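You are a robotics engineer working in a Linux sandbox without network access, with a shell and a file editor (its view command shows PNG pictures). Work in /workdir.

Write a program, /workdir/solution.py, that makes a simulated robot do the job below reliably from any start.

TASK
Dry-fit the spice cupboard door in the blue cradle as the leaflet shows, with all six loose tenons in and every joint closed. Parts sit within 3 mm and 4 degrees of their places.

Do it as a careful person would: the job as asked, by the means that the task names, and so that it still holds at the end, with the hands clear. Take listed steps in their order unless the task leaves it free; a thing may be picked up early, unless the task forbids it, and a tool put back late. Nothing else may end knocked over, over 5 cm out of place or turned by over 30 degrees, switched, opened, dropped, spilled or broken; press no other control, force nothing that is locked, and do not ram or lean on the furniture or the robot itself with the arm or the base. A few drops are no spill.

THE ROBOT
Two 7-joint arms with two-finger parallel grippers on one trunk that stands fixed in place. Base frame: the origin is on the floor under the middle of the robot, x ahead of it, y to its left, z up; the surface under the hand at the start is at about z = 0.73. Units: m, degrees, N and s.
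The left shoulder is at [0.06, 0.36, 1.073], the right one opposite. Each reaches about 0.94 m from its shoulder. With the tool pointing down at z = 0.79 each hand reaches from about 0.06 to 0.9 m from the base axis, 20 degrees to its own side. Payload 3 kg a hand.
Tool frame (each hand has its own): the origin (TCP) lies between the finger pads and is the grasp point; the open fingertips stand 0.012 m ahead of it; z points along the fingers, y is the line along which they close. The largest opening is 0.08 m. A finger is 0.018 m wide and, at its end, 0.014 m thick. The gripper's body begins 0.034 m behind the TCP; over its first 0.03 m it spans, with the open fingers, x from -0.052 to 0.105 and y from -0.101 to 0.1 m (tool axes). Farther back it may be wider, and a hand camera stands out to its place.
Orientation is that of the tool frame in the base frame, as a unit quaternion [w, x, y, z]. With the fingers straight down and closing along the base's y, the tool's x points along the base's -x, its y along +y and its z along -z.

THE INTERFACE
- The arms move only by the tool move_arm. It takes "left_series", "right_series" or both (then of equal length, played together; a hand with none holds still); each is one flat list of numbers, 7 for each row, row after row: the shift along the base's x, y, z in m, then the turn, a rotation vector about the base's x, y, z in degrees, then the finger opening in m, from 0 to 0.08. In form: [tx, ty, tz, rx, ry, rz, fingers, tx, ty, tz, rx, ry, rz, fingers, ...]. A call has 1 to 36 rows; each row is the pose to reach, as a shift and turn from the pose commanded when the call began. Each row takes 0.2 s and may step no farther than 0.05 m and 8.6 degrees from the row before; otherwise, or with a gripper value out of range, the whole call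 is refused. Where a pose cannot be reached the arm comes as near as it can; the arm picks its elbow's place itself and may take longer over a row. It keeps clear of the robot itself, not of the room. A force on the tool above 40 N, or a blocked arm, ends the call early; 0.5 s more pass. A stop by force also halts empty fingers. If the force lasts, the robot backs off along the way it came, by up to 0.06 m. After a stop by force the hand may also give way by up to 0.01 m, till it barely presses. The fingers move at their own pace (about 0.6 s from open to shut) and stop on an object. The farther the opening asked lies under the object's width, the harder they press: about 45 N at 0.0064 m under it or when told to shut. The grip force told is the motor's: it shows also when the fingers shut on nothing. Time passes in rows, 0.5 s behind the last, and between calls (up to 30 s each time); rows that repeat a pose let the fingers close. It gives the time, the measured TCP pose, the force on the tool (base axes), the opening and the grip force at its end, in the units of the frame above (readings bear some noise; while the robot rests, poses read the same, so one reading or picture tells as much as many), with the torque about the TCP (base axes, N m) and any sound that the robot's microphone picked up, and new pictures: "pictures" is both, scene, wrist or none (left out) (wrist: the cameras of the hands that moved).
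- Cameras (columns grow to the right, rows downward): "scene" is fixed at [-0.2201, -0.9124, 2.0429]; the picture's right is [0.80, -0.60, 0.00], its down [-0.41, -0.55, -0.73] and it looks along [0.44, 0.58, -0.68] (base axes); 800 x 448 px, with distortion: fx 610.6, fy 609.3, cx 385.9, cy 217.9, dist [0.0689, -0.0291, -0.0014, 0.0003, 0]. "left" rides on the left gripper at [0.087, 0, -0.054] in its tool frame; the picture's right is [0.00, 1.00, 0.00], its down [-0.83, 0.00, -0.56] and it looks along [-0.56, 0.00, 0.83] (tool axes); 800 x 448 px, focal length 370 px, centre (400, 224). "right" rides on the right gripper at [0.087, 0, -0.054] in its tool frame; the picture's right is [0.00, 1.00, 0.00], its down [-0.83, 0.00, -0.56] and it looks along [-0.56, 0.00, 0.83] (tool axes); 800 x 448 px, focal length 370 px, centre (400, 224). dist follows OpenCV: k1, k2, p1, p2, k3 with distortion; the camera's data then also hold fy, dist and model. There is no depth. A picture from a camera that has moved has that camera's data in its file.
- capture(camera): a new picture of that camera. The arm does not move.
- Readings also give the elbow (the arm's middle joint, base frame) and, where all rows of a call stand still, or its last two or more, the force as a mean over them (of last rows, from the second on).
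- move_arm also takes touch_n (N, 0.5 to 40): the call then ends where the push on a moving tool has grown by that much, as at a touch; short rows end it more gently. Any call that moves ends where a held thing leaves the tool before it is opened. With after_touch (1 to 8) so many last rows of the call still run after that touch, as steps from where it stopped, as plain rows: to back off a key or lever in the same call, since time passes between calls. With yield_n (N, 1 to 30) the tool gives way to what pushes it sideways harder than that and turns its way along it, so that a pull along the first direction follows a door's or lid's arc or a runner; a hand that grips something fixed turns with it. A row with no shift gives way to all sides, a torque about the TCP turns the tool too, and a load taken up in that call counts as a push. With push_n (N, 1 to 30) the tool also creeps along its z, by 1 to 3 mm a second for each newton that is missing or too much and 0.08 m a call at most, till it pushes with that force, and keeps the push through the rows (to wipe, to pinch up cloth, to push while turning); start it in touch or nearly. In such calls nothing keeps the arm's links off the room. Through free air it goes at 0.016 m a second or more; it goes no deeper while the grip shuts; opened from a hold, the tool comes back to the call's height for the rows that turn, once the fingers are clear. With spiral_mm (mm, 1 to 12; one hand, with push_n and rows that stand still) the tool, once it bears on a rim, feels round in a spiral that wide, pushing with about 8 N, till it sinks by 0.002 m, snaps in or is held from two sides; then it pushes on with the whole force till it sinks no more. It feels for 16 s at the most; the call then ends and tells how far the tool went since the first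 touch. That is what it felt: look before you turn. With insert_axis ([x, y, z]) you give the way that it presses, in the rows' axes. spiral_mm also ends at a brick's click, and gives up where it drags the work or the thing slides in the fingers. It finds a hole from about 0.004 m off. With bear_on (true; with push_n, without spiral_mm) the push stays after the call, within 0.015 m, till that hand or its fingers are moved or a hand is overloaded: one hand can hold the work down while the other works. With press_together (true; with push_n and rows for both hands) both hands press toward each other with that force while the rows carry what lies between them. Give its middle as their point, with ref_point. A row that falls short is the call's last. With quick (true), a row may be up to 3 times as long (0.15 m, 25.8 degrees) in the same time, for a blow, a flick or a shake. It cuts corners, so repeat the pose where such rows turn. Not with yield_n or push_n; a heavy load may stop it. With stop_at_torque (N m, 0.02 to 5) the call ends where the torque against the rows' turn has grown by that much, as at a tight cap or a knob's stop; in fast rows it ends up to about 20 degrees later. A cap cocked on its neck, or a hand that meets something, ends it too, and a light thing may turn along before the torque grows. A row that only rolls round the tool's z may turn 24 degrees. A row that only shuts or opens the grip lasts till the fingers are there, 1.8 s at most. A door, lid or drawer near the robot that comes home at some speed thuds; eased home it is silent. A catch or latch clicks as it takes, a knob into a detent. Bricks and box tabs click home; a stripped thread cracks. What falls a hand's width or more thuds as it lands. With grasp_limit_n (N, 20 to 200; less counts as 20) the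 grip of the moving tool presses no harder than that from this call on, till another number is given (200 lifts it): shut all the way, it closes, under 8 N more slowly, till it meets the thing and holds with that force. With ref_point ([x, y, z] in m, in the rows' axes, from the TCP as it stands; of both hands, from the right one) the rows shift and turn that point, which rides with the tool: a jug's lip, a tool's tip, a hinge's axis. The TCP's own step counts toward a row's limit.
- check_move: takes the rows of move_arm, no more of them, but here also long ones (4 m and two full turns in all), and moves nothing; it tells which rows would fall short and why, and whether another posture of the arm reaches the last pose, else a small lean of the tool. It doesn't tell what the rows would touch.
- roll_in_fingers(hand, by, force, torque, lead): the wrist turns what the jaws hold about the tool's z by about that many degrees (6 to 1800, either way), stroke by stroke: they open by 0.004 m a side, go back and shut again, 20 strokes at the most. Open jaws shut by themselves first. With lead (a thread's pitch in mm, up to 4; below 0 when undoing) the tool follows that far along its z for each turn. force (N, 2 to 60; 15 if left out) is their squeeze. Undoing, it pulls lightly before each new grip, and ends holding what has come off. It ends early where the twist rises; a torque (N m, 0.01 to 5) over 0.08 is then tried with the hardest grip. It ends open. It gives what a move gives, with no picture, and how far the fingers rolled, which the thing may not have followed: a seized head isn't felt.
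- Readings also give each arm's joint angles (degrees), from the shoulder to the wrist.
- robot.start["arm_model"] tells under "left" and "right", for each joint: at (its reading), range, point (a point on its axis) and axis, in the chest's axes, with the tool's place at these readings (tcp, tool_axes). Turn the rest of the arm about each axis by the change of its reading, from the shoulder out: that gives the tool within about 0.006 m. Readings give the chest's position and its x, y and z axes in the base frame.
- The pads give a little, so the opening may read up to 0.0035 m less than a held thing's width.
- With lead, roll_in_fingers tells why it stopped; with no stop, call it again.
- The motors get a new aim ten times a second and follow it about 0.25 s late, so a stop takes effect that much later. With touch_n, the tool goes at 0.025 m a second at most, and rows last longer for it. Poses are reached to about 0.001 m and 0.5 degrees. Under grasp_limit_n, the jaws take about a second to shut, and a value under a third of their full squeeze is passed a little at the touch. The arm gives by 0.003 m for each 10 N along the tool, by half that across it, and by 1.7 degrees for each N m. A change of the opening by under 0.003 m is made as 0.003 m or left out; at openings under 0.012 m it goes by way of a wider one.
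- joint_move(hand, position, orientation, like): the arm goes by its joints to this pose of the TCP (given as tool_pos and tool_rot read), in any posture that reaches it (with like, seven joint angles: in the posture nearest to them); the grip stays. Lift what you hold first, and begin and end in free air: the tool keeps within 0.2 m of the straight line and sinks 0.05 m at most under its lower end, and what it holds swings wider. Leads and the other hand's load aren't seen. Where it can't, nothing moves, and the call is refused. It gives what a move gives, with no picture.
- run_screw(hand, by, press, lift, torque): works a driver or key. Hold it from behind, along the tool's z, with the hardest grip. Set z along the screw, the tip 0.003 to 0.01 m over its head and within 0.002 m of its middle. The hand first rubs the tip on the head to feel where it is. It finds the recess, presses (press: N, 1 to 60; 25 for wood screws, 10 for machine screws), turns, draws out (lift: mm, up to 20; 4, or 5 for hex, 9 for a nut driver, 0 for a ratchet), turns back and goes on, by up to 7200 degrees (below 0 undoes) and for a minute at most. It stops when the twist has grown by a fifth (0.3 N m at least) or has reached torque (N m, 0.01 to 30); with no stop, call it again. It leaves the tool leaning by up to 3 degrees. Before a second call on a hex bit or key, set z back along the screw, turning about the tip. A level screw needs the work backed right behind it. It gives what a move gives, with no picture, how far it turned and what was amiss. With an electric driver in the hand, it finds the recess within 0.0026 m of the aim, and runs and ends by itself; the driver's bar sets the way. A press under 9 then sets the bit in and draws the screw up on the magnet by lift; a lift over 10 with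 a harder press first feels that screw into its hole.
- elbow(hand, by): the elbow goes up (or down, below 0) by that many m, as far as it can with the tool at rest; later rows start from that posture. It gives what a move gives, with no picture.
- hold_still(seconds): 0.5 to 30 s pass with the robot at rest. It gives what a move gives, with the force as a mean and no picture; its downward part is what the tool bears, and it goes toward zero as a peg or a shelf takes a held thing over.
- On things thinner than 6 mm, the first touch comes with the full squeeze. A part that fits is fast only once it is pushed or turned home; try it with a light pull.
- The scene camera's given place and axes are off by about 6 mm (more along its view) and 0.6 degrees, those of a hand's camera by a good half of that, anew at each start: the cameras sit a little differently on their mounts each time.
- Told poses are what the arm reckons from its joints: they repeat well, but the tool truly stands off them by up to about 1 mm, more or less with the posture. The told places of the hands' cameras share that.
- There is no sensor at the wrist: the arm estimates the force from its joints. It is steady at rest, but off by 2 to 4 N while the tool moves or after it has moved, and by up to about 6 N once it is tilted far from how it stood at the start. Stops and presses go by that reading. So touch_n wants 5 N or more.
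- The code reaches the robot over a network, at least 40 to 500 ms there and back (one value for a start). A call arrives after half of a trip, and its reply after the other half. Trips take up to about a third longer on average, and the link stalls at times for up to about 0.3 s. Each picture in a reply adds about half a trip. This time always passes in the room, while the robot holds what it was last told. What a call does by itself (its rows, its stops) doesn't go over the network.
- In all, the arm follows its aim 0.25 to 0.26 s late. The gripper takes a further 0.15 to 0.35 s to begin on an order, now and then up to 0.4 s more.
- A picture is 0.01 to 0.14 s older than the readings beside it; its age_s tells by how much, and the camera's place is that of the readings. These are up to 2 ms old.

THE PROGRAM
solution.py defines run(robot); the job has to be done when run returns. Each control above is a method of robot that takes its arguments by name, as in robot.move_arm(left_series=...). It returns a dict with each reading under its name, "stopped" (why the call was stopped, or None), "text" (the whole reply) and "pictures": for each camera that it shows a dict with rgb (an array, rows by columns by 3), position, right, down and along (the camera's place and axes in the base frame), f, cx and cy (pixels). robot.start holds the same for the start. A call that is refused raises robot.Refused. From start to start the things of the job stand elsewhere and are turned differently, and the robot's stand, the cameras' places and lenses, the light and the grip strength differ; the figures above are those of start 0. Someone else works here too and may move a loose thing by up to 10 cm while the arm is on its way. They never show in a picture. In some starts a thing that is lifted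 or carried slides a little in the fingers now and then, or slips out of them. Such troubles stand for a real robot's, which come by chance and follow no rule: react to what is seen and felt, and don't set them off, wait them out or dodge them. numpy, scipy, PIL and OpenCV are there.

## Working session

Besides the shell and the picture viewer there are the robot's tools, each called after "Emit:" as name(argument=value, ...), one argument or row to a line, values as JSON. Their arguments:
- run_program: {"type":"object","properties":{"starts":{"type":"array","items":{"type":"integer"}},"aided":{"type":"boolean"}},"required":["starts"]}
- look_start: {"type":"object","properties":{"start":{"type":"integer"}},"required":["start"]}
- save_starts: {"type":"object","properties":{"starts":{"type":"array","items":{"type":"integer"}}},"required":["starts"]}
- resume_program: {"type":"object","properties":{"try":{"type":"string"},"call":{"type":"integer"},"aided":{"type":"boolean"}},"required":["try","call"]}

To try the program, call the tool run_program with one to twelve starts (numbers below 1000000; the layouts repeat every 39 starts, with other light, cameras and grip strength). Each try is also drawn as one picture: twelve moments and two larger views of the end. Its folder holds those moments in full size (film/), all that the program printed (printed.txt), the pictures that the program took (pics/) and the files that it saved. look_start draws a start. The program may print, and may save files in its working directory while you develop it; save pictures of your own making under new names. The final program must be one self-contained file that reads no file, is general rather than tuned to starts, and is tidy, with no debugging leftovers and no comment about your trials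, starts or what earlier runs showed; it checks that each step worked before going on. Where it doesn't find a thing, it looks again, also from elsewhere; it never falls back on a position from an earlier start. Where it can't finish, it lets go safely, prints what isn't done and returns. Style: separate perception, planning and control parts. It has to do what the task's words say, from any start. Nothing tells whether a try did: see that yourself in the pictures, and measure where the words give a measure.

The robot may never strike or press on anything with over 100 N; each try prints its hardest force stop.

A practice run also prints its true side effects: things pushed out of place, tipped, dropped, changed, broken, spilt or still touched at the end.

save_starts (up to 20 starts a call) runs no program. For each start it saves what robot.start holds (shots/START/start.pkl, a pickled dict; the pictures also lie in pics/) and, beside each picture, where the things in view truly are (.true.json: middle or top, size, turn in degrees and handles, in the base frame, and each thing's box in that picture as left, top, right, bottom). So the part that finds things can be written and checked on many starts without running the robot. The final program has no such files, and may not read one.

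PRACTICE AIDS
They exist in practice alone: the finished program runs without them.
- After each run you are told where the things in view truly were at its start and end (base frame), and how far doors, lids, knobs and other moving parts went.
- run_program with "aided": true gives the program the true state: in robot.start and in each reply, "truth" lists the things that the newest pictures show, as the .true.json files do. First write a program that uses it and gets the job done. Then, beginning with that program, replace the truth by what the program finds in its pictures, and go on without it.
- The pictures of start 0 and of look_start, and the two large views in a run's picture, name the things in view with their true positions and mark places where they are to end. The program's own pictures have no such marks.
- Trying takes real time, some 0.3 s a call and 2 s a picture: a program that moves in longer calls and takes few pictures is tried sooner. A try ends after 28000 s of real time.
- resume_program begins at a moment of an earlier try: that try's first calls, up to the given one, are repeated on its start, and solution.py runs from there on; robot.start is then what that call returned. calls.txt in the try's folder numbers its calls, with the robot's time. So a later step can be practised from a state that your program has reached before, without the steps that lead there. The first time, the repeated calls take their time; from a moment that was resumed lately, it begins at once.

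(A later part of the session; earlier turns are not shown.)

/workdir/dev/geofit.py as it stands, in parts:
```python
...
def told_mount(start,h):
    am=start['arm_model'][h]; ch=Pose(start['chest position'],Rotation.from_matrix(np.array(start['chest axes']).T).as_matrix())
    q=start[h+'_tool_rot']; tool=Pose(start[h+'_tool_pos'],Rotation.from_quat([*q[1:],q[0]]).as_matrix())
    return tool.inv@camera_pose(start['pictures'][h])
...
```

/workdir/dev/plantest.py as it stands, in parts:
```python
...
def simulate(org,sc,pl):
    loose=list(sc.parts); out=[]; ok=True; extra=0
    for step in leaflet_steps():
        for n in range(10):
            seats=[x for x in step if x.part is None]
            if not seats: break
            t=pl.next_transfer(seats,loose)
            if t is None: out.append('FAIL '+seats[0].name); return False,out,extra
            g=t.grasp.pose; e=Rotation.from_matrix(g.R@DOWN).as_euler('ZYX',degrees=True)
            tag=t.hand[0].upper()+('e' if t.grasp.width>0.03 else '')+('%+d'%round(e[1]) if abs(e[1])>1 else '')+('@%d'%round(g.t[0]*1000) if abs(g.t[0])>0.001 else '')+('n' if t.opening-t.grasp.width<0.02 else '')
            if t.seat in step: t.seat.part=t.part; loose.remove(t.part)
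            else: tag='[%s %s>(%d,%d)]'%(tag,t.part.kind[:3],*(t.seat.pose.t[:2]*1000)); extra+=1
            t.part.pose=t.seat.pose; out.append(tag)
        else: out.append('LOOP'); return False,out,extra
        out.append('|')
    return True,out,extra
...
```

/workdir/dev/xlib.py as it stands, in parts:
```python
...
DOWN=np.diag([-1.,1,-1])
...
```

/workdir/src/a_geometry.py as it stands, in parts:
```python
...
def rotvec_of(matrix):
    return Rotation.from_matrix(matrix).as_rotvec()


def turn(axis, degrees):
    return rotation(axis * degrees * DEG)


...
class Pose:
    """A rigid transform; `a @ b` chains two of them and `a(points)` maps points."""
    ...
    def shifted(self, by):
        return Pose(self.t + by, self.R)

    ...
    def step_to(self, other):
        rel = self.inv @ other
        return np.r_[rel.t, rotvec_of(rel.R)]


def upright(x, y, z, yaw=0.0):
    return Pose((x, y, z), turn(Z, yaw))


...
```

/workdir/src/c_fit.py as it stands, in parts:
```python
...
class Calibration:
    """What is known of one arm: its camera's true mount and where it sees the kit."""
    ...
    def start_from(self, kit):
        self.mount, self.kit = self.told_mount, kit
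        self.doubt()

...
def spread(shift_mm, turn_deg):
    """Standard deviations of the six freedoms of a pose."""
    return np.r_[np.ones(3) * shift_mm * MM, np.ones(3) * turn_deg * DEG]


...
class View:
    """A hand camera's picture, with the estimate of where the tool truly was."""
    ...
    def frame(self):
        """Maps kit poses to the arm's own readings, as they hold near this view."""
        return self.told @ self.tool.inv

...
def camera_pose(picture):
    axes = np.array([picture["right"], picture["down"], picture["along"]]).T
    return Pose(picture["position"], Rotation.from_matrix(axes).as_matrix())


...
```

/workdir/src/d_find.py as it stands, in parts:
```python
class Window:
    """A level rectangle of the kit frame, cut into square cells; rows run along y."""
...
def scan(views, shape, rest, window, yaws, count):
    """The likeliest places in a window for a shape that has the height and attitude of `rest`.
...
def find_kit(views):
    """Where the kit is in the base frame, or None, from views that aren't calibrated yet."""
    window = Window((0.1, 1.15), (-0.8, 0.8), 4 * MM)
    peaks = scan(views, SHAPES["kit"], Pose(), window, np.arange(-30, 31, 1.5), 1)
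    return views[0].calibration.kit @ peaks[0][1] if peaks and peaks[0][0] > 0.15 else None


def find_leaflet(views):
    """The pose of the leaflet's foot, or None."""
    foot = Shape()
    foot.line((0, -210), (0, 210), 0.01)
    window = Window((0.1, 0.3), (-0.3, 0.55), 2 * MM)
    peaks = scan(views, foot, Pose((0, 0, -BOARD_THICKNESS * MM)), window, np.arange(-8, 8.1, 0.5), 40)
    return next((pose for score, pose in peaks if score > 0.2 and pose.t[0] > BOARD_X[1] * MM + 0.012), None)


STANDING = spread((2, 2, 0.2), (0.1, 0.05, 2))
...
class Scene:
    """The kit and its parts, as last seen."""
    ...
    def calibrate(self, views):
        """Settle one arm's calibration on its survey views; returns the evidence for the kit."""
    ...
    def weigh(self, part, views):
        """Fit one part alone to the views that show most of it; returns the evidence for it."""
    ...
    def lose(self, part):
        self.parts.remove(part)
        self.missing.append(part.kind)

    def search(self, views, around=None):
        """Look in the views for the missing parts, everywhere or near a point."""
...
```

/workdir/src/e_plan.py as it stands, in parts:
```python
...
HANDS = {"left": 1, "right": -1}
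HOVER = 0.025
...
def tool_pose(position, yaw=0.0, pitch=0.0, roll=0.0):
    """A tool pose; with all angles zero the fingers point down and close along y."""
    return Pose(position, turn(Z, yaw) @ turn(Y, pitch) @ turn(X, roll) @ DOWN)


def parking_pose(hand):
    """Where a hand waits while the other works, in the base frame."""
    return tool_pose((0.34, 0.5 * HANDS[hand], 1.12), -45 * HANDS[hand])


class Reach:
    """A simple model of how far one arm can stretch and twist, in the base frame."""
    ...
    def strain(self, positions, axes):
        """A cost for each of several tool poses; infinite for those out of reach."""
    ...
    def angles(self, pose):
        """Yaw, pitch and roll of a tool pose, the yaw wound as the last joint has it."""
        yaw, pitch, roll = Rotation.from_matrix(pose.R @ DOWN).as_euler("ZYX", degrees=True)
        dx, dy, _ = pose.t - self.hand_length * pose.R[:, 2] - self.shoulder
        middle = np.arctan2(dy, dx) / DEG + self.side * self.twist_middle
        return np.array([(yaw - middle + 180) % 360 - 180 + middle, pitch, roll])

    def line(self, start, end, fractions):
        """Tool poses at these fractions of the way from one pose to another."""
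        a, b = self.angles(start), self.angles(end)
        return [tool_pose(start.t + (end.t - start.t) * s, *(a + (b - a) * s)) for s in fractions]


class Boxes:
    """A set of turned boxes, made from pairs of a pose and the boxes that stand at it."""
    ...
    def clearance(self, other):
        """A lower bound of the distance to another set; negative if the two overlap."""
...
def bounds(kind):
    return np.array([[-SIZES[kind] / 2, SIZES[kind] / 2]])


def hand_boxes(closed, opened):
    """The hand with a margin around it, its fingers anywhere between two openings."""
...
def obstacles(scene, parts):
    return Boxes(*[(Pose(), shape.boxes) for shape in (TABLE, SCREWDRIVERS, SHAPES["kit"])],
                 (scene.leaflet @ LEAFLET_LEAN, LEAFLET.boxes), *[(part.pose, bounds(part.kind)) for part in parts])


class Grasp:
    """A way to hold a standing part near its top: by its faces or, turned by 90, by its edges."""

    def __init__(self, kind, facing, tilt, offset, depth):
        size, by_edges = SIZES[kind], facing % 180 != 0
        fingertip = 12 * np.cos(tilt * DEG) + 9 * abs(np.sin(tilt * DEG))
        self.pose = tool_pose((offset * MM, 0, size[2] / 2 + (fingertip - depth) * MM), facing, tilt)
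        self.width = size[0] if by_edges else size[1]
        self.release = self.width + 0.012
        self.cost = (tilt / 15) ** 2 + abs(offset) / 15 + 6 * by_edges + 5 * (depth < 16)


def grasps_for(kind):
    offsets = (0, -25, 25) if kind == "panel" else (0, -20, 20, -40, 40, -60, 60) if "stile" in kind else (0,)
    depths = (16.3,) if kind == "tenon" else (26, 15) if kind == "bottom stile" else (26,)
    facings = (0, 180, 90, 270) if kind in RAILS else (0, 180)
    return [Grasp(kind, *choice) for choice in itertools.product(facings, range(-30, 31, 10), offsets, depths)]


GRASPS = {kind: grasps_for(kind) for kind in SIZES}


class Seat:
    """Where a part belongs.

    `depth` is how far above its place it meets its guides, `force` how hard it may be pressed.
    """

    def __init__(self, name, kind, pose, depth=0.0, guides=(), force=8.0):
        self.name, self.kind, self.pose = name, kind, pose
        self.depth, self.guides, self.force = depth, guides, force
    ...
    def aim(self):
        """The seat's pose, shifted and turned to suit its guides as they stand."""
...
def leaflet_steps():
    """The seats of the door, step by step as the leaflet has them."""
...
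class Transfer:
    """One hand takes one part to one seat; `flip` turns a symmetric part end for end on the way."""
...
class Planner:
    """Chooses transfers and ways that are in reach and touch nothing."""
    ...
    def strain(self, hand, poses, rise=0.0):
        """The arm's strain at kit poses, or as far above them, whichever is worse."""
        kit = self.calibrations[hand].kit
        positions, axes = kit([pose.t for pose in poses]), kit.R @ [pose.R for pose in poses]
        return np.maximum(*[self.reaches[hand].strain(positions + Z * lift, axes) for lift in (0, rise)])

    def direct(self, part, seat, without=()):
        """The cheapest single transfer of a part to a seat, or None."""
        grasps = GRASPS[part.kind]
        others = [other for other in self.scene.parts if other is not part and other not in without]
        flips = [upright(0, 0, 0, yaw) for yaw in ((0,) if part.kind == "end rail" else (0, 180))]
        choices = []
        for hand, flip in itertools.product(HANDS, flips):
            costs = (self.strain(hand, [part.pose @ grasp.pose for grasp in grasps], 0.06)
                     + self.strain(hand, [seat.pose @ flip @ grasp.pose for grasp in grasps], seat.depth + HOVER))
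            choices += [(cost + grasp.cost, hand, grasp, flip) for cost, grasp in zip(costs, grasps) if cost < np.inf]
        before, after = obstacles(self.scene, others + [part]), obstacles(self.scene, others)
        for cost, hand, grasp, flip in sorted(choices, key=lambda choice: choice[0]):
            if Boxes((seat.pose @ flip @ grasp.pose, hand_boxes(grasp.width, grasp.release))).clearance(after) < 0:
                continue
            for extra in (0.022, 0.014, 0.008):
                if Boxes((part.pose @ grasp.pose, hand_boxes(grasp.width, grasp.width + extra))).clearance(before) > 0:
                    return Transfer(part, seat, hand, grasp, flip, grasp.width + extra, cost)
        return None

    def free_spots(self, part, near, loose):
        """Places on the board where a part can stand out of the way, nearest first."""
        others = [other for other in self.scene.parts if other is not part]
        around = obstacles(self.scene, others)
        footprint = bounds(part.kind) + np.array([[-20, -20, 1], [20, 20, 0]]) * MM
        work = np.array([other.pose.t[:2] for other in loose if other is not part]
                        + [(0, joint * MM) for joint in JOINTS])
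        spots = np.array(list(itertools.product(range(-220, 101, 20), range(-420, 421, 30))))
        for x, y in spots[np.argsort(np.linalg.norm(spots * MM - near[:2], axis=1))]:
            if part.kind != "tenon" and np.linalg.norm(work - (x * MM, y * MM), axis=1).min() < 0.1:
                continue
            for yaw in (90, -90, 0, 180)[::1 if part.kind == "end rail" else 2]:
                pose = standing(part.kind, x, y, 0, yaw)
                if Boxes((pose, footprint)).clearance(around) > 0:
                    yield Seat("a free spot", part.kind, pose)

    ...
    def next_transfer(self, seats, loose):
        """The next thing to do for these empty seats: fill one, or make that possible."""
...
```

```bash
cd /workdir; python3 - <<'E'
p='src/e_plan.py'; s=open(p).read()
a=s.index('class Grasp:'); b=s.index('GRASPS = {')
s=s[:a]+'''class Grasp:
    """A way to hold a standing part near its top: by its faces or, turned by 90, by its edges.

    `pose` is the tool's in the part's frame. With `lean` the hand comes in askew, to
    keep off something beside the part, and tips the part on its edge as the fingers shut.
    """

    def __init__(self, kind, facing, tilt, offset, lean):
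        size, by_edges = SIZES[kind], facing % 180 != 0
        fingertip = 12 * np.cos(tilt * DEG) + 9 * abs(np.sin(tilt * DEG))
        depth = 16.3 if kind == "tenon" else 26
        self.pose = tool_pose((offset * MM, 0, size[2] / 2 + (fingertip - depth) * MM), facing, tilt)
        edge = Pose(size / 2 * (0, -np.sign(lean), -1))
        self.approach = edge @ Pose(R=turn(X, lean)) @ edge.inv @ self.pose
        self.width = size[0] if by_edges else size[1]
        self.release = self.width + 0.012
        self.extras = (0.03,) if lean else (0.022, 0.014, 0.008)
        self.cost = (tilt / 15) ** 2 + abs(offset) / 15 + 6 * by_edges + abs(lean) / 2


def grasps_for(kind):
    offsets = (0, -25, 25) if kind == "panel" else (0, -20, 20, -40, 40) if "stile" in kind else (0,)
    leans = (0, -10, 10) if "stile" in kind else (0,)
    facings = (0, 180, 90, 270) if kind in RAILS else (0, 180)
    grasps = [Grasp(kind, *choice) for choice in itertools.product(facings, range(-30, 31, 10), offsets, leans)]
    return [grasp for grasp in grasps
            if Boxes((grasp.pose, hand_boxes(grasp.width, grasp.width))).clearance(Boxes((Pose(), bounds(kind)))) > 0]


'''+s[b:]
a=s.index('    def direct(self'); b=s.index('    def free_spots(')
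s=s[:a]+'''    def direct(self, part, seat, without=()):
        """The cheapest single transfer of a part to a seat, or None."""
        grasps = GRASPS[part.kind]
        flips = [upright(0, 0, 0, yaw) for yaw in ((0,) if part.kind == "end rail" else (0, 180))]
        choices = []
        for hand, flip in itertools.product(HANDS, flips):
            costs = (self.strain(hand, [part.pose @ grasp.approach for grasp in grasps], 0.06)
                     + self.strain(hand, [seat.pose @ flip @ grasp.pose for grasp in grasps], seat.depth + HOVER))
            choices += [(cost + grasp.cost, hand, grasp, flip) for cost, grasp in zip(costs, grasps) if cost < np.inf]
        around = obstacles(self.scene, [other for other in self.scene.parts if other not in (part, *without)])
        for cost, hand, grasp, flip in sorted(choices, key=lambda choice: choice[0]):
            if Boxes((seat.pose @ flip @ grasp.pose, hand_boxes(grasp.width, grasp.release))).clearance(around) < 0:
                continue
            for opening in grasp.width + np.array(grasp.extras):
                if Boxes((part.pose @ grasp.approach, hand_boxes(grasp.width, opening))).clearance(around) > 0:
                    return Transfer(part, seat, hand, grasp, flip, opening, cost)
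        return None

'''+s[b:]
open(p,'w').write(s)

p='src/d_find.py'; s=open(p).read()
s=s.replace('''    window = Window((0.1, 0.3), (-0.3, 0.55), 2 * MM)
    peaks = scan(views, foot, Pose((0, 0, -BOARD_THICKNESS * MM)), window, np.arange(-8, 8.1, 0.5), 40)
    return next((pose for score, pose in peaks if score > 0.2 and pose.t[0] > BOARD_X[1] * MM + 0.012), None)
''','''    window = Window((0.136, 0.22), (-0.16, 0.44), 2 * MM)
    peaks = scan(views, foot, Pose((0, 0, -BOARD_THICKNESS * MM)), window, np.arange(-9, 9.1, 0.5), 1)
    return peaks[0][1] if peaks and peaks[0][0] > 0.15 else None
''')
open(p,'w').write(s)
p='dev/plantest.py'; s=open(p).read()
s=s.replace("    cal={h:","    L=pickle.load(open('/workdir/dev/leaflets.pkl','rb'))[s]\n    if 0<L[0][1]: sc.leaflet=Pose(*L)\n    cal={h:")
s=s.replace("+('n' if","+('~' if abs(t.grasp.approach.t[1])>1e-3 else '')+('n' if")
open(p,'w').write(s)
E
cat > src/f_control.py <<'E'


# =============================================================================
# Control
# =============================================================================

class Mishap(Exception):
    """Something went otherwise than planned; the step is looked at and tried anew."""


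class Impasse(Exception):
    """The job can't be finished."""


class Arm:
    """Moves one arm to poses in the kit frame."""

    def __init__(self, robot, hand):
        self.robot, self.hand = robot, hand
        self.reading = robot.start
        self.reach = Reach(robot.start, hand)
        self.calibration = Calibration(self.told.inv @ camera_pose(robot.start["pictures"][hand]))
        self.frame = self.calibration.kit
        self.opening = 0.03
        self.parked = False

    @property
    def told(self):
        w, *xyz = self.reading[self.hand + "_tool_rot"]
        return Pose(self.reading[self.hand + "_tool_pos"], Rotation.from_quat([*xyz, w]).as_matrix())

    @property
    def tool(self):
        return self.frame.inv @ self.told

    @property
    def gap(self):
        return self.reading[self.hand + "_finger_gap"]

    @property
    def load(self):
        """The upward force on the tool."""
        return self.reading[self.hand + "_contact_force"][2]

    def play(self, rows, **options):
        """Run rows of shifts and turns; returns why they were stopped, if they were."""
        series = [float(value) for row in rows for value in (*row, self.opening)]
        self.reading = self.robot.move_arm(**{self.hand + "_series": series}, **options)
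        self.parked = False
        return self.reading["stopped"]

    def move(self, *goals, stride=0.035):
        """Go through free air by way of these poses, easing in and out of each."""
        base, path = self.told, []
        corners = [base] + [self.frame @ goal for goal in goals]
        for start, end in zip(corners, corners[1:]):
            turned = np.abs(self.reach.angles(end) - self.reach.angles(start)).sum()
            strides = max(np.linalg.norm(end.t - start.t) / stride, turned / 7)
            if strides > 0.05 or end is corners[-1]:
                path += self.reach.line(start, end, eased(strides))
        for first in range(0, len(path), 22):
            poses = path[first:first + 22]
            stopped = self.play([np.r_[pose.t - base.t, rotvec_of(pose.R @ base.R.T) / DEG] for pose in poses])
            if stopped:
                raise Mishap(f"the {self.hand} arm was stopped: {stopped}")
            base = poses[-1]

    def miss(self, goal):
        """How far the tool is from a pose, a degree counting as two millimetres."""
        step = self.tool.step_to(goal)
        return np.linalg.norm(step[:3]) + np.linalg.norm(step[3:]) / DEG * 2 * MM

    def settle(self, goal, tolerance=0.8 * MM):
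        """Close in on a pose that is near."""
        for _ in range(2):
            if self.miss(goal) > tolerance:
                self.move(goal)
        if self.miss(goal) > 4 * MM:
            raise Mishap(f"the {self.hand} hand doesn't get to its place")

    def lower(self, by, stride=0.005):
        """Shift the commanded pose straight down, whether or not the tool can follow."""
        count = int(min(np.ceil(abs(by) / stride), 30))
        return self.play([np.r_[-self.frame.R[:, 2] * by * s, 0, 0, 0] for s in np.linspace(0, 1, count + 1)[1:]])

    def grip(self, opening):
        self.opening = opening
        return self.play([np.zeros(6)])

    def look(self):
        self.play([np.zeros(6)], pictures="wrist")
        return View(self.reading["pictures"][self.hand], self.hand, self.told, self.gap, self.calibration)

    def park(self):
        if not self.parked:
            self.frame = self.calibration.kit
            spot = self.frame.inv @ parking_pose(self.hand)
            self.opening = max(self.opening, 0.03)
            self.move(self.tool.shifted(Z * max(0.28 - self.tool.t[2], 0)), spot, stride=0.048)
            self.parked = True


def eased(strides):
    """Fractions of a way that is so many full strides long, with short steps at both ends."""
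    count = int(np.ceil(strides)) + (2 if strides > 0.4 else 0)
    ramp = np.minimum(np.arange(count), np.arange(count)[::-1]) if count else np.zeros(1)
    steps = np.minimum((ramp + 1) / 3, 1)
    return np.cumsum(steps) / steps.sum()


SEATED = {"bottom stile": spread((1, 0.5, 0.1), (0.3, 0.02, 0.2)), "top stile": spread((1, 0.7, 0.5), (0.5, 0.2, 0.3)),
          "end rail": spread((0.6, 0.5, 0.1), (0.3, 0.2, 1.2)), "twin rail": spread((0.6, 0.5, 0.1), (0.3, 0.2, 1.2)),
          "tenon": spread((0.6, 0.4, 0.3), (1, 1, 1.2)), "panel": spread((1.5, 0.6, 0.1), (0.3, 0.1, 0.4))}
IN_HAND = spread((1.5, 1, 1.5), (0.3, 1, 0.4))
SURVEY = [((-0.24, 0.08, 0.38), 0, 0), ((-0.05, 0.20, 0.32), 0, -10), ((-0.08, 0.10, 0.30), 75, 0),
          ((-0.18, 0.22, 0.32), -10, 25), ((-0.06, 0.36, 0.32), -90, 0), ((-0.10, 0.12, 0.30), -150, 0)]
"""Tool places, yaws and pitches from which the left hand looks over the kit; the right one mirrors them."""
LOOKOUTS = [(0.38, 0.08, 1.17), (0.55, 0.0, 1.17), (0.45, 0.3, 1.17)]


class Job:
    """Builds the door, checking each move by sight and feel."""

    def __init__(self, robot):
        self.arms = {hand: Arm(robot, hand) for hand in HANDS}
        self.scene = Scene()
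        self.planner = Planner(self.scene, {hand: arm.reach for hand, arm in self.arms.items()},
                               {hand: arm.calibration for hand, arm in self.arms.items()})
        self.steps = leaflet_steps()
        self.seats = [seat for step in self.steps for seat in step]

    @property
    def loose(self):
        return [part for part in self.scene.parts if all(seat.part is not part for seat in self.seats)]

    def take_arm(self, hand):
        """One arm works at a time; the other waits aside."""
        for other in self.arms.values():
            if other.hand != hand:
                other.park()
        return self.arms[hand]

    def travel(self, arm, goal, load=None):
        arm.frame = arm.calibration.kit
        way = self.planner.way(arm.hand, arm.tool, goal, max(arm.opening, arm.gap), load)
        arm.move(*way, stride=0.035 if load else 0.048)

    # ---- looking ----

    def locate_kit(self):
        arm, views = self.take_arm("left"), []
        for place in LOOKOUTS:
            arm.move(arm.tool.shifted(Z * max(0.33 - arm.tool.t[2], 0)), arm.frame.inv @ tool_pose(place), stride=0.048)
            views.append(arm.look())
            kit = find_kit(views)
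            if kit is not None:
                return kit
        raise Impasse("the kit with the blue cradle isn't in sight")

    def tour(self, hand):
        """Pictures of one hand's side of the board from all around."""
        arm, side, views = self.take_arm(hand), HANDS[hand], []
        for (x, y, z), yaw, pitch in SURVEY:
            pose = tool_pose((x, side * y, z), side * yaw, pitch)
            if self.planner.strain(hand, [pose])[0] < np.inf:
                self.travel(arm, pose)
                views.append(arm.look())
        return views

    def survey(self):
        """Find the kit, calibrate both hand cameras on it and find the parts that stand loose."""
        kit, views = self.locate_kit(), []
        for hand, arm in self.arms.items():
            arm.calibration.start_from(kit)
            own = self.tour(hand)
            if not self.scene.calibrate(own).confirms:
                raise Impasse(f"the {hand} camera's pictures don't match the kit")
            kit = arm.calibration.kit
            views += own
        self.scene.leaflet = find_leaflet(views) or self.scene.leaflet
        for part in [part for part in self.scene.parts if "stile" in part.kind]:
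            if self.scene.weigh(part, views).share < 0.75:
                self.scene.lose(part)
        self.scene.search(views)

    def observe(self, arm, focus, **options):
        """Look, and bring the scene and the arm's own frame up to date."""
        view = arm.look()
        evidence = self.scene.observe(view, focus, **options)
        arm.frame = view.frame
        return view, evidence

    # ---- taking and placing ----

    def sight(self, arm, part):
        """Make sure that a part about to be taken stands where it is thought to."""
        view, evidence = self.observe(arm, [part])
        if not evidence[part].confirms:
            self.scene.lose(part)
            self.scene.search([view], part.pose.t)
            raise Mishap(f"the {part.kind} isn't where it was")

    def pick(self, arm, transfer):
        part, grasp = transfer.part, transfer.grasp
        arm.opening = transfer.opening
        self.travel(arm, (part.pose @ grasp.approach).shifted(Z * 0.045))
        self.sight(arm, part)
        arm.move((part.pose @ grasp.approach).shifted(Z * 0.04), part.pose @ grasp.approach, stride=0.02)
        self.sight(arm, part)
        arm.settle(part.pose @ grasp.approach)
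        arm.grip(0)
        if not -0.004 < arm.gap - grasp.width < 0.0015:
            arm.grip(transfer.opening)
            raise Mishap(f"the fingers didn't close on the {part.kind}")
        out = part.pose.R[:, 2]
        part.pose, part.holder = grasp.pose.inv, arm.hand
        part.play = np.abs(grasp.pose.R.round()).dot(IN_HAND.reshape(2, 3).T).T.ravel()
        arm.move(arm.tool.shifted(out * 0.035), stride=0.012)

    def place(self, arm, transfer):
        part, seat = transfer.part, transfer.seat
        guides = [guide.part for guide in seat.guides]
        focus = [part, *guides, *[below.part for guide in seat.guides for below in guide.guides]]

        def goal(lift=0.0):
            return (seat.aim() @ transfer.flip @ part.pose.inv).shifted(Z * lift)

        self.travel(arm, goal(seat.depth + HOVER), part)
        self.observe(arm, focus)
        for attempt in range(3):
            arm.move(goal(seat.depth + 0.015), goal(seat.depth + 0.004), stride=0.012)
            self.observe(arm, focus)
            arm.settle(goal(seat.depth + 0.004), 0.5 * MM)
            if self.insert(arm, goal(), seat):
                break
            arm.move(goal(seat.depth + 0.015))
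        else:
            raise Impasse(f"the {part.kind} doesn't go into its place")
        arm.grip(transfer.grasp.release)
        part.pose, part.holder = seat.aim(), None
        part.play = SEATED[part.kind] if seat.guides or seat in self.seats else STANDING
        arm.move(arm.tool.shifted(Z * 0.045), stride=0.02)
        arm.opening = max(arm.opening, 0.04)
        _, evidence = self.observe(arm, focus)
        seat.part = part

    def insert(self, arm, home, seat):
        """Lower the held part from just above its seat and press it home; False if it catches on the rim."""
        def height():
            return arm.tool.t[2] - home.t[2]

        def lower_to(level, stride=0.005):
            nonlocal aimed
            stopped = arm.lower(aimed - level, stride)
            aimed = level
            if stopped:
                raise Mishap(f"the {seat.kind} was stopped on its way in: {stopped}")

        aimed, idle = height(), arm.load
        if seat.depth:
            lower_to(seat.depth - 0.008, 0.004)
            if height() > seat.depth - 0.005:
                lower_to(height())
                arm.play([np.zeros(6)], push_n=10, spiral_mm=3, insert_axis=[0, 0, -1])
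                aimed = height()
                if height() > seat.depth - 0.004:
                    return False
            if aimed > 0.02:
                lower_to(0.012, 0.015)
        lower_to(min(aimed, -0.003))
        while seat.depth and height() > 0.0007 and arm.load - idle < seat.force - 2:
            lower_to(aimed - np.clip((seat.force - arm.load + idle) / 1800, 0.001, 0.005))
        lower_to(height() - 0.001)
        return True

    # ---- the job ----

    def fill(self, step):
        """Do one step of the leaflet."""
        for _ in range(len(step) + 8):
            seats = [seat for seat in step if seat.part is None]
            if not seats:
                return
            if self.scene.missing:
                self.scene.search(self.tour("left") + self.tour("right"))
            transfer = self.planner.next_transfer(seats, self.loose)
            if transfer is None:
                raise Impasse(f"there is no way to get the {seats[0].name} into place")
            arm = self.take_arm(transfer.hand)
            try:
                self.pick(arm, transfer)
                self.place(arm, transfer)
            except Mishap as mishap:
                print(mishap)
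                if transfer.part.holder:
                    raise Impasse(str(mishap))
        raise Impasse(f"the {step[0].kind} step keeps going wrong")

    def build(self):
        self.survey()
        for step in self.steps:
            self.fill(step)

    def finish(self):
        for arm in self.arms.values():
            arm.park()


def run(robot):
    job = Job(robot)
    try:
        job.build()
        print("The door is dry-fitted in the cradle.")
    except (Impasse, Mishap) as reason:
        print(f"Stopped: {reason}.")
        print("Not done:", ", ".join(seat.name for seat in job.seats if seat.part is None))
    job.finish()
E
python3 dev/plantest.py
```

```text
0 [0.68 0.06] L | L-20 L L-10 | L L R | R-20 R | L-10 R R+10 | L | 0s
1 [0.73 0.06] L+10@20 | [L-10 twi>(-80,360)] L L-10 R+20 | L L R+10 | R-30@-25 R-10 | L-10 R-10 R | L | 0s
2 [0.73 0.06] L | L L-10 R+20 | L L L-10 | R-30@-25 R-10 | L-10 R-10 R | L | 0s
3 [0.64 0.16] L+10 | L-20 L L | L L L | L R | L L L | L | 0s
4 [0.73 0.11] L | L L L-10 | L Le+10 L | [R-20 pan>(0,-70)] L R-20 | L L-10 R | L | 0s
5 [ 0.79 -0.04] R-10 | [L-10 twi>(-120,390)] L-30 R-10 R | L-10 Le+20 Re-10 | R-30@-25 R-10 | [R ten>(-200,-60)] L-10 R-10 R | R-10 | 0s
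6 [0.68 0.06] L | L L L-10 | L L L+10 | R-20 R | L-10 R R+10 | L | 0s
7 [0.73 0.06] L | [L twi>(-220,210)] L+10 L-10 R+20 | L L Le+20 | R-30@-25 R-10 | L-10 R-10 R | L | 0s
8 [0.64 0.01] L | L-10 L L-10 | L L Le | R R | R-10 R+10 R-20 | L | 0s
9 [0.68 0.06] L~ | L L L-10 | L L-10 L | R-20 R | L-10 R R+10 | L | 0s
10 [0.68 0.11] L | L L L | L L L | R-20@-25 R-10 | L L R | L | 0s
11 [ 0.73 -0.04] R+10 | L-10 R R+10 | L-10 R R | R-10 R | R-20 R R | R | 0s
12 [0.73 0.01] L-10 | L-10 R-10 R+20 | L-10 L R-10 | R-20@-25 R-10 | L-10 R-10 R | R-10 | 0s
13 [0.53 0.06] L | L L L-10 | L L Le+30 | L R | L-10 L-20 L-20 | R | 0s
14 [0.68 0.06] L | L L L-10 | L L R | R-20 R | L-10 R R+10 | L | 0s
15 [0.73 0.01] L-10 | L-10 R-10 R+20 | L R-10 R+20 | R-20@-25 R-10 | L-10 R-10 R | R-10 | 0s
16 [0.73 0.06] L | L L-10 R+20 | L R L | R-30@-25 R-10 | L-10 R-10 R | L | 0s
17 [0.73 0.16] L | L L L | L L L | [R-20@-25 pan>(0,-70)] L R-20@-25 | L L L-10 | L | 0s
18 [0.73 0.01] L-10 | [L-10n end>(-140,390)] L-10 R-10 R+20 | L-20 L [L end>(-200,180)] R | R-20@-25 R-10 | L-10 R-10 R | R-10 | 0s
19 [0.64 0.01] L | L L L-10 | R L L | R R | R-10 R+10 R-20 | L | 0s
20 [0.53 0.16] L+10@20 | L L+30 L | L L+30 R-10 | L L | L L L | R | 0s
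21 [0.58 0.11] R | L L L | L L L+30 | L R | L L L-10 | L | 0s
22 [0.68 0.16] L | L-20 L L | L L L | L R-10 | L L L | L | 0s
23 [0.73 0.11] L | L L L-10 | L L L-10 | [R-20 pan>(0,-70)] L R-20 | L L-10 R | L | 0s
24 [ 0.64 -0.04] L | [L twi>(-40,360)] R-10 R+10 R+10 | L L R | R R | R-10 R-20 R-20 | L | 0s
25 [0.73 0.01] L-10 | [Le-10 twi>(-40,360)] L R-10 R+20 | L+10 L-10 Le-20 | R-20@-25 R-10 | L-10 R-10 R | R-10 | 0s
26 [0.68 0.16] L | L L L | L L L | L R-10 | L L L | L | 0s
27 [ 0.73 -0.04] R | L-10 R R+10 | L+10 [L end>(-200,60)] L-10 R | R-10 R | R-20 R R | R | 0s
28 [0.58 0.11] R | L+10 L L | L L L | L R | L L L-10 | L | 0s
29 [0.73 0.11] L | L+30 L L-10 | L-10 L-10 L | [R-20 pan>(0,-70)] L R-20 | L L-10 R | L | 0s
30 [0.68 0.16] L | L L L | L L L+10 | L R-10 | L L L | L | 0s
31 [0.73 0.11] L | [L+10 twi>(-40,360)] L L L-10 | L L L-10 | [R-20 pan>(0,-70)] L R-20 | L L-10 R | L | 0s
32 [0.53 0.16] R | L L L | L L+30 R-10 | L L | L L L | R | 0s
33 [0.73 0.06] L | L L-10 R+20 | L L-10 L | R-30@-25 R-10 | L-10 R-10 R | L | 0s
34 [ 0.79 -0.04] R-10 | [L end>(-220,270)] L-30 R-10 R | L-10 Le+20 R-10 | R-30@-25 R-10 | [R ten>(-200,-60)] L-10 R-10 R | R-10 | 0s
35 [0.68 0.11] L | L L L | L L L | R-20@-25 R-10 | L L R | L | 0s
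36 [0.58 0.11] R | L-20 L L | L L L | L R | L L L | L | 0s
37 [0.68 0.11] L | L L L | L L L | R-20@-25 R-10 | L L R | L | 0s
38 [0.73 0.11] L | L L L-10 | L L-10 L | [R-20 pan>(0,-70)] L R-20 | L L-10 R | L | 0s
```

```bash
cd /workdir; cat > dev/tail.py <<'E'


# ---- development logging ----
import pickle, time, traceback
np.set_printoptions(precision=1, suppress=True, linewidth=200)
_LOG = {"calls": [], "looks": []}
_T0 = time.time()
_NAMES = {"bottom stile": "grooved stile", "top stile": "grooved stile", "end rail": "end rail", "twin rail": "twin groove rail",
          "tenon": "loose tenon", "panel": "painted door panel"}
def _out(*a):
    with open("log.txt", "a") as f: print("%3d" % len(_LOG["calls"]), *a, file=f)
def _strip(r):
    r = dict(r); r["pictures"] = {k: {a: b for a, b in v.items() if a != "rgb"} for k, v in r.get("pictures", {}).items()}
    return r
class _Robot:
    def __init__(self, robot):
        self._r, self.start, self.Refused, self.last = robot, robot.start, robot.Refused, robot.start
        _LOG["start"] = _strip(robot.start)
    def __getattr__(self, name):
        def call(**kw):
            r = self.last = getattr(self._r, name)(**kw)
            _LOG["calls"].append((name, kw, _strip(r)))
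            extra = r["text"].split("chest axes")[-1].split("\n", 1)[1:] 
            extra = [l for l in (extra[0].split("\n") if extra else []) if l and "truth" not in l and not l.startswith(("pictures", "picture"))]
            if r.get("stopped") or extra or r.get("sound"): _out("   !!", r.get("stopped"), r.get("sound"), str(extra)[:400])
            return r
        return call
def _truth(robot, kind, pose, kit):
    T = [t for t in robot.last.get("truth", []) if t["name"] == _NAMES.get(kind)]
    if not T or _LOG.get("origin") is None: return ""
    p = pose.t + _LOG["origin"]
    t = min(T, key=lambda t: np.linalg.norm(np.array(t["centre"]) - p))
    d = (p - t["centre"]) * 1000
    return "" if np.linalg.norm(d) > 120 else " err%s yaw%+.0f tilt%d" % (d, (pose.yaw - t["yaw"] + 90) % 180 - 90, t["tilt"] % 180)
def _p(pose): return (pose.t.copy(), pose.R.copy())
def _wrap(cls, name):
    def deco(f):
        old = getattr(cls, name); setattr(cls, name, lambda *a, **k: f(old, *a, **k))
    return deco
@_wrap(Arm, "look")
def _(old, arm):
    v = old(arm); v.call = len(_LOG["calls"])
    for t in arm.robot.last.get("truth", []):
        if t["name"] == "door cradle": _LOG["origin"] = np.array([*t["centre"][:2], 0.739])
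    return v
@_wrap(Job, "observe")
def _(old, job, arm, focus, **k):
    parts = list(job.scene.parts); before = {p: p.pose for p in parts}
    state = lambda: [(p.kind, _p(p.pose), p.play.copy(), p.holder, p in focus) for p in parts]
    rec = {"before": state(), "hand": arm.hand, "mount": _p(arm.calibration.mount), "kit": _p(arm.calibration.kit)}
    view, ev = old(job, arm, focus, **k)
    rec.update(call=view.call, after=state(), arm_error=_p(view.arm_error), evidence=[(ev[p].points, ev[p].agreeing) if p in ev else None for p in parts]); _LOG["looks"].append(rec)
    s = "look %s tcp%s arm%s kit %d/%.2f" % (arm.hand[0], view.tool.t * 1000, view.arm_error.t * 1000, ev[job.scene.kit].points, ev[job.scene.kit].share)
    for p in focus:
        if p not in ev: continue
        pose = view.tool @ p.pose if p.holder else p.pose
        s += "\n        %s%s %d/%.2f at%s moved%s%s" % ("HELD " if p.holder else "", p.kind, ev[p].points, ev[p].share, pose.t * 1000, before[p].step_to(p.pose) / spread(1, 1), _truth(arm.robot, p.kind, pose, arm.calibration.kit))
    low = ["%s(%d,%d) %d/%.2f" % (p.kind, *(p.pose.t[:2] * 1000), e.points, e.share) for p, e in ev.items() if p not in focus and e.points >= 20 and e.share < 0.5]
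    _out(s + ("\n        low: " + ", ".join(low) if low else ""))
    return view, ev
@_wrap(Scene, "calibrate")
def _(old, scene, views):
    e = old(scene, views); c = views[0].calibration
    _out("calibrated", views[0].hand, len(views), "views %d/%.2f" % (e.points, e.share), "mount", c.told_mount.step_to(c.mount) / spread(1, 1), "kit", c.kit.t * 1000, rotvec_of(c.kit.R) / DEG,
         "arm sd", np.std([v.arm_error.t for v in views], axis=0) * 1000)
    return e
@_wrap(Scene, "search")
def _(old, scene, views, *a, **k):
    n = len(scene.parts); t = time.time(); old(scene, views, *a, **k)
    _out("search", "%.0fs" % (time.time() - t), [(p.kind, np.round(p.pose.t * 1000).tolist(), round(p.pose.yaw), round(p.pose.lean)) for p in scene.parts[n:]], "missing", scene.missing, "leaflet", scene.leaflet.t * 1000, round(scene.leaflet.yaw, 1))
@_wrap(Job, "pick")
def _(old, job, arm, t):
    e = Rotation.from_matrix(t.grasp.pose.R @ DOWN).as_euler("ZYX", degrees=True)
    _out("=== %s at %s -> %s %s by %s grasp %s %s open %.0f cost %.1f  clock %s real %.0f" % (t.part.kind, t.part.pose.t[:2] * 1000, t.seat.name, t.seat.pose.t[:2] * 1000, t.hand, e, t.grasp.pose.t * 1000, t.opening * 1000, t.cost, arm.robot.last["clock"], time.time() - _T0))
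    return old(job, arm, t)
@_wrap(Arm, "lower")
def _(old, arm, by, *a, **k):
    r = old(arm, by, *a, **k); _out("   lower %.1f -> %s F%s" % (by * 1000, arm.tool.t * 1000, arm.reading[arm.hand + "_contact_force"])); return r
@_wrap(Arm, "settle")
def _(old, arm, goal, *a, **k):
    m = arm.tool.step_to(goal) / spread(1, 1); n = len(_LOG["calls"]); r = old(arm, goal, *a, **k)
    _out("   settle", m, "->", arm.tool.step_to(goal) / spread(1, 1), len(_LOG["calls"]) - n); return r
@_wrap(Arm, "grip")
def _(old, arm, opening):
    r = old(arm, opening); _out("   grip %.0f gap %.1f force %s" % (opening * 1000, arm.gap * 1000, arm.reading[arm.hand + "_finger_force"])); return r
@_wrap(Mishap, "__init__")
def _(old, self, *a):
    _out("MISHAP", *a); old(self, *a)
_run = run
def run(robot):
    try:
        _run(_Robot(robot))
    except Exception:
        traceback.print_exc(); _out(traceback.format_exc())
    finally:
        _out("end real %.0f" % (time.time() - _T0)); pickle.dump(_LOG, open("log.pkl", "wb"))
E
cat > build.sh <<'E'
#!/bin/bash
cd /workdir
if [ "$1" = final ]; then cat src/*.py > solution.py; else cat src/*.py dev/tail.py > solution.py; fi
python3 -c "import ast;ast.parse(open('solution.py').read())" && wc -l solution.py
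E
chmod +x build.sh; ./build.sh
```

```text
1403 solution.py
```

Emit:
run_program(
  starts=[58],
  aided=true,
)

```text
start 58: the program ran to its end; ended at 1039 s after 379 calls; force stops 0; side effects: none; picture: runs/010_start58/film.png
truly, at the start (base frame, m): grooved stile middle [0.445, 0.01, 0.765], turned -90.0 degrees; grooved stile middle [0.515, 0.01, 0.765], turned -90.0 degrees; end rail middle [0.437, 0.222, 0.801], turned -118.0 degrees; twin groove rail middle [0.556, 0.371, 0.801], turned 130.0 degrees; end rail middle [0.51, 0.204, 0.801], turned -177.0 degrees; painted door panel middle [0.622, -0.28, 0.812], turned -90.0 degrees; painted door panel middle [0.682, -0.28, 0.812], turned -90.0 degrees; loose tenon middle [0.455, -0.235, 0.763], turned -90.0 degrees; loose tenon middle [0.455, -0.282, 0.763], turned -90.0 degrees; loose tenon middle [0.455, -0.329, 0.763], turned -90.0 degrees; loose tenon middle [0.51, -0.235, 0.763], turned -90.0 degrees; loose tenon middle [0.51, -0.282, 0.763], turned -90.0 degrees; loose tenon middle [0.51, -0.329, 0.763], turned -90.0 degrees; electric cross screwdriver middle [0.829, -0.217, 0.889], turned -90.0 degrees; cross screwdriver middle [0.83, -0.301, 0.831], turned -90.0 degrees; way bar (green end pushed in: it drives in; red: o middle [0.824, -0.217, 0.838], slid to 0.005 (shut -0.005, open 0.005)
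truly, at the end (base frame, m): grooved stile middle [0.635, 0.011, 0.773], turned -90.0 degrees; grooved stile middle [0.515, 0.01, 0.765], turned -90.0 degrees; end rail middle [0.437, 0.222, 0.801], turned -118.0 degrees; twin groove rail middle [0.637, 0.06, 0.831], turned 87.0 degrees; end rail middle [0.51, 0.204, 0.801], turned -177.0 degrees; painted door panel middle [0.622, -0.28, 0.812], turned -90.0 degrees; painted door panel middle [0.682, -0.28, 0.812], turned -90.0 degrees; loose tenon middle [0.455, -0.235, 0.763], turned -90.0 degrees; loose tenon middle [0.455, -0.282, 0.763], turned -90.0 degrees; loose tenon middle [0.636, -0.131, 0.797], turned -90.0 degrees; loose tenon middle [0.51, -0.235, 0.763], turned -90.0 degrees; loose tenon middle [0.635, 0.157, 0.806], turned -90.0 degrees
truly, parts that move: way bar (green end pushed in: it drives in; red: o slides from -5 (shut) to 5 (open) mm: 5 at the start, 5 to 5 on the way, 5 at the end
the tenon isn't where it was
the tenon isn't where it was
the tenon isn't where it was
Stopped: the end rail doesn't go into its place.
Not done: left rail, middle rail, right rail, left panel, right panel, upper left tenon, upper middle tenon, upper right tenon, top stile
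```

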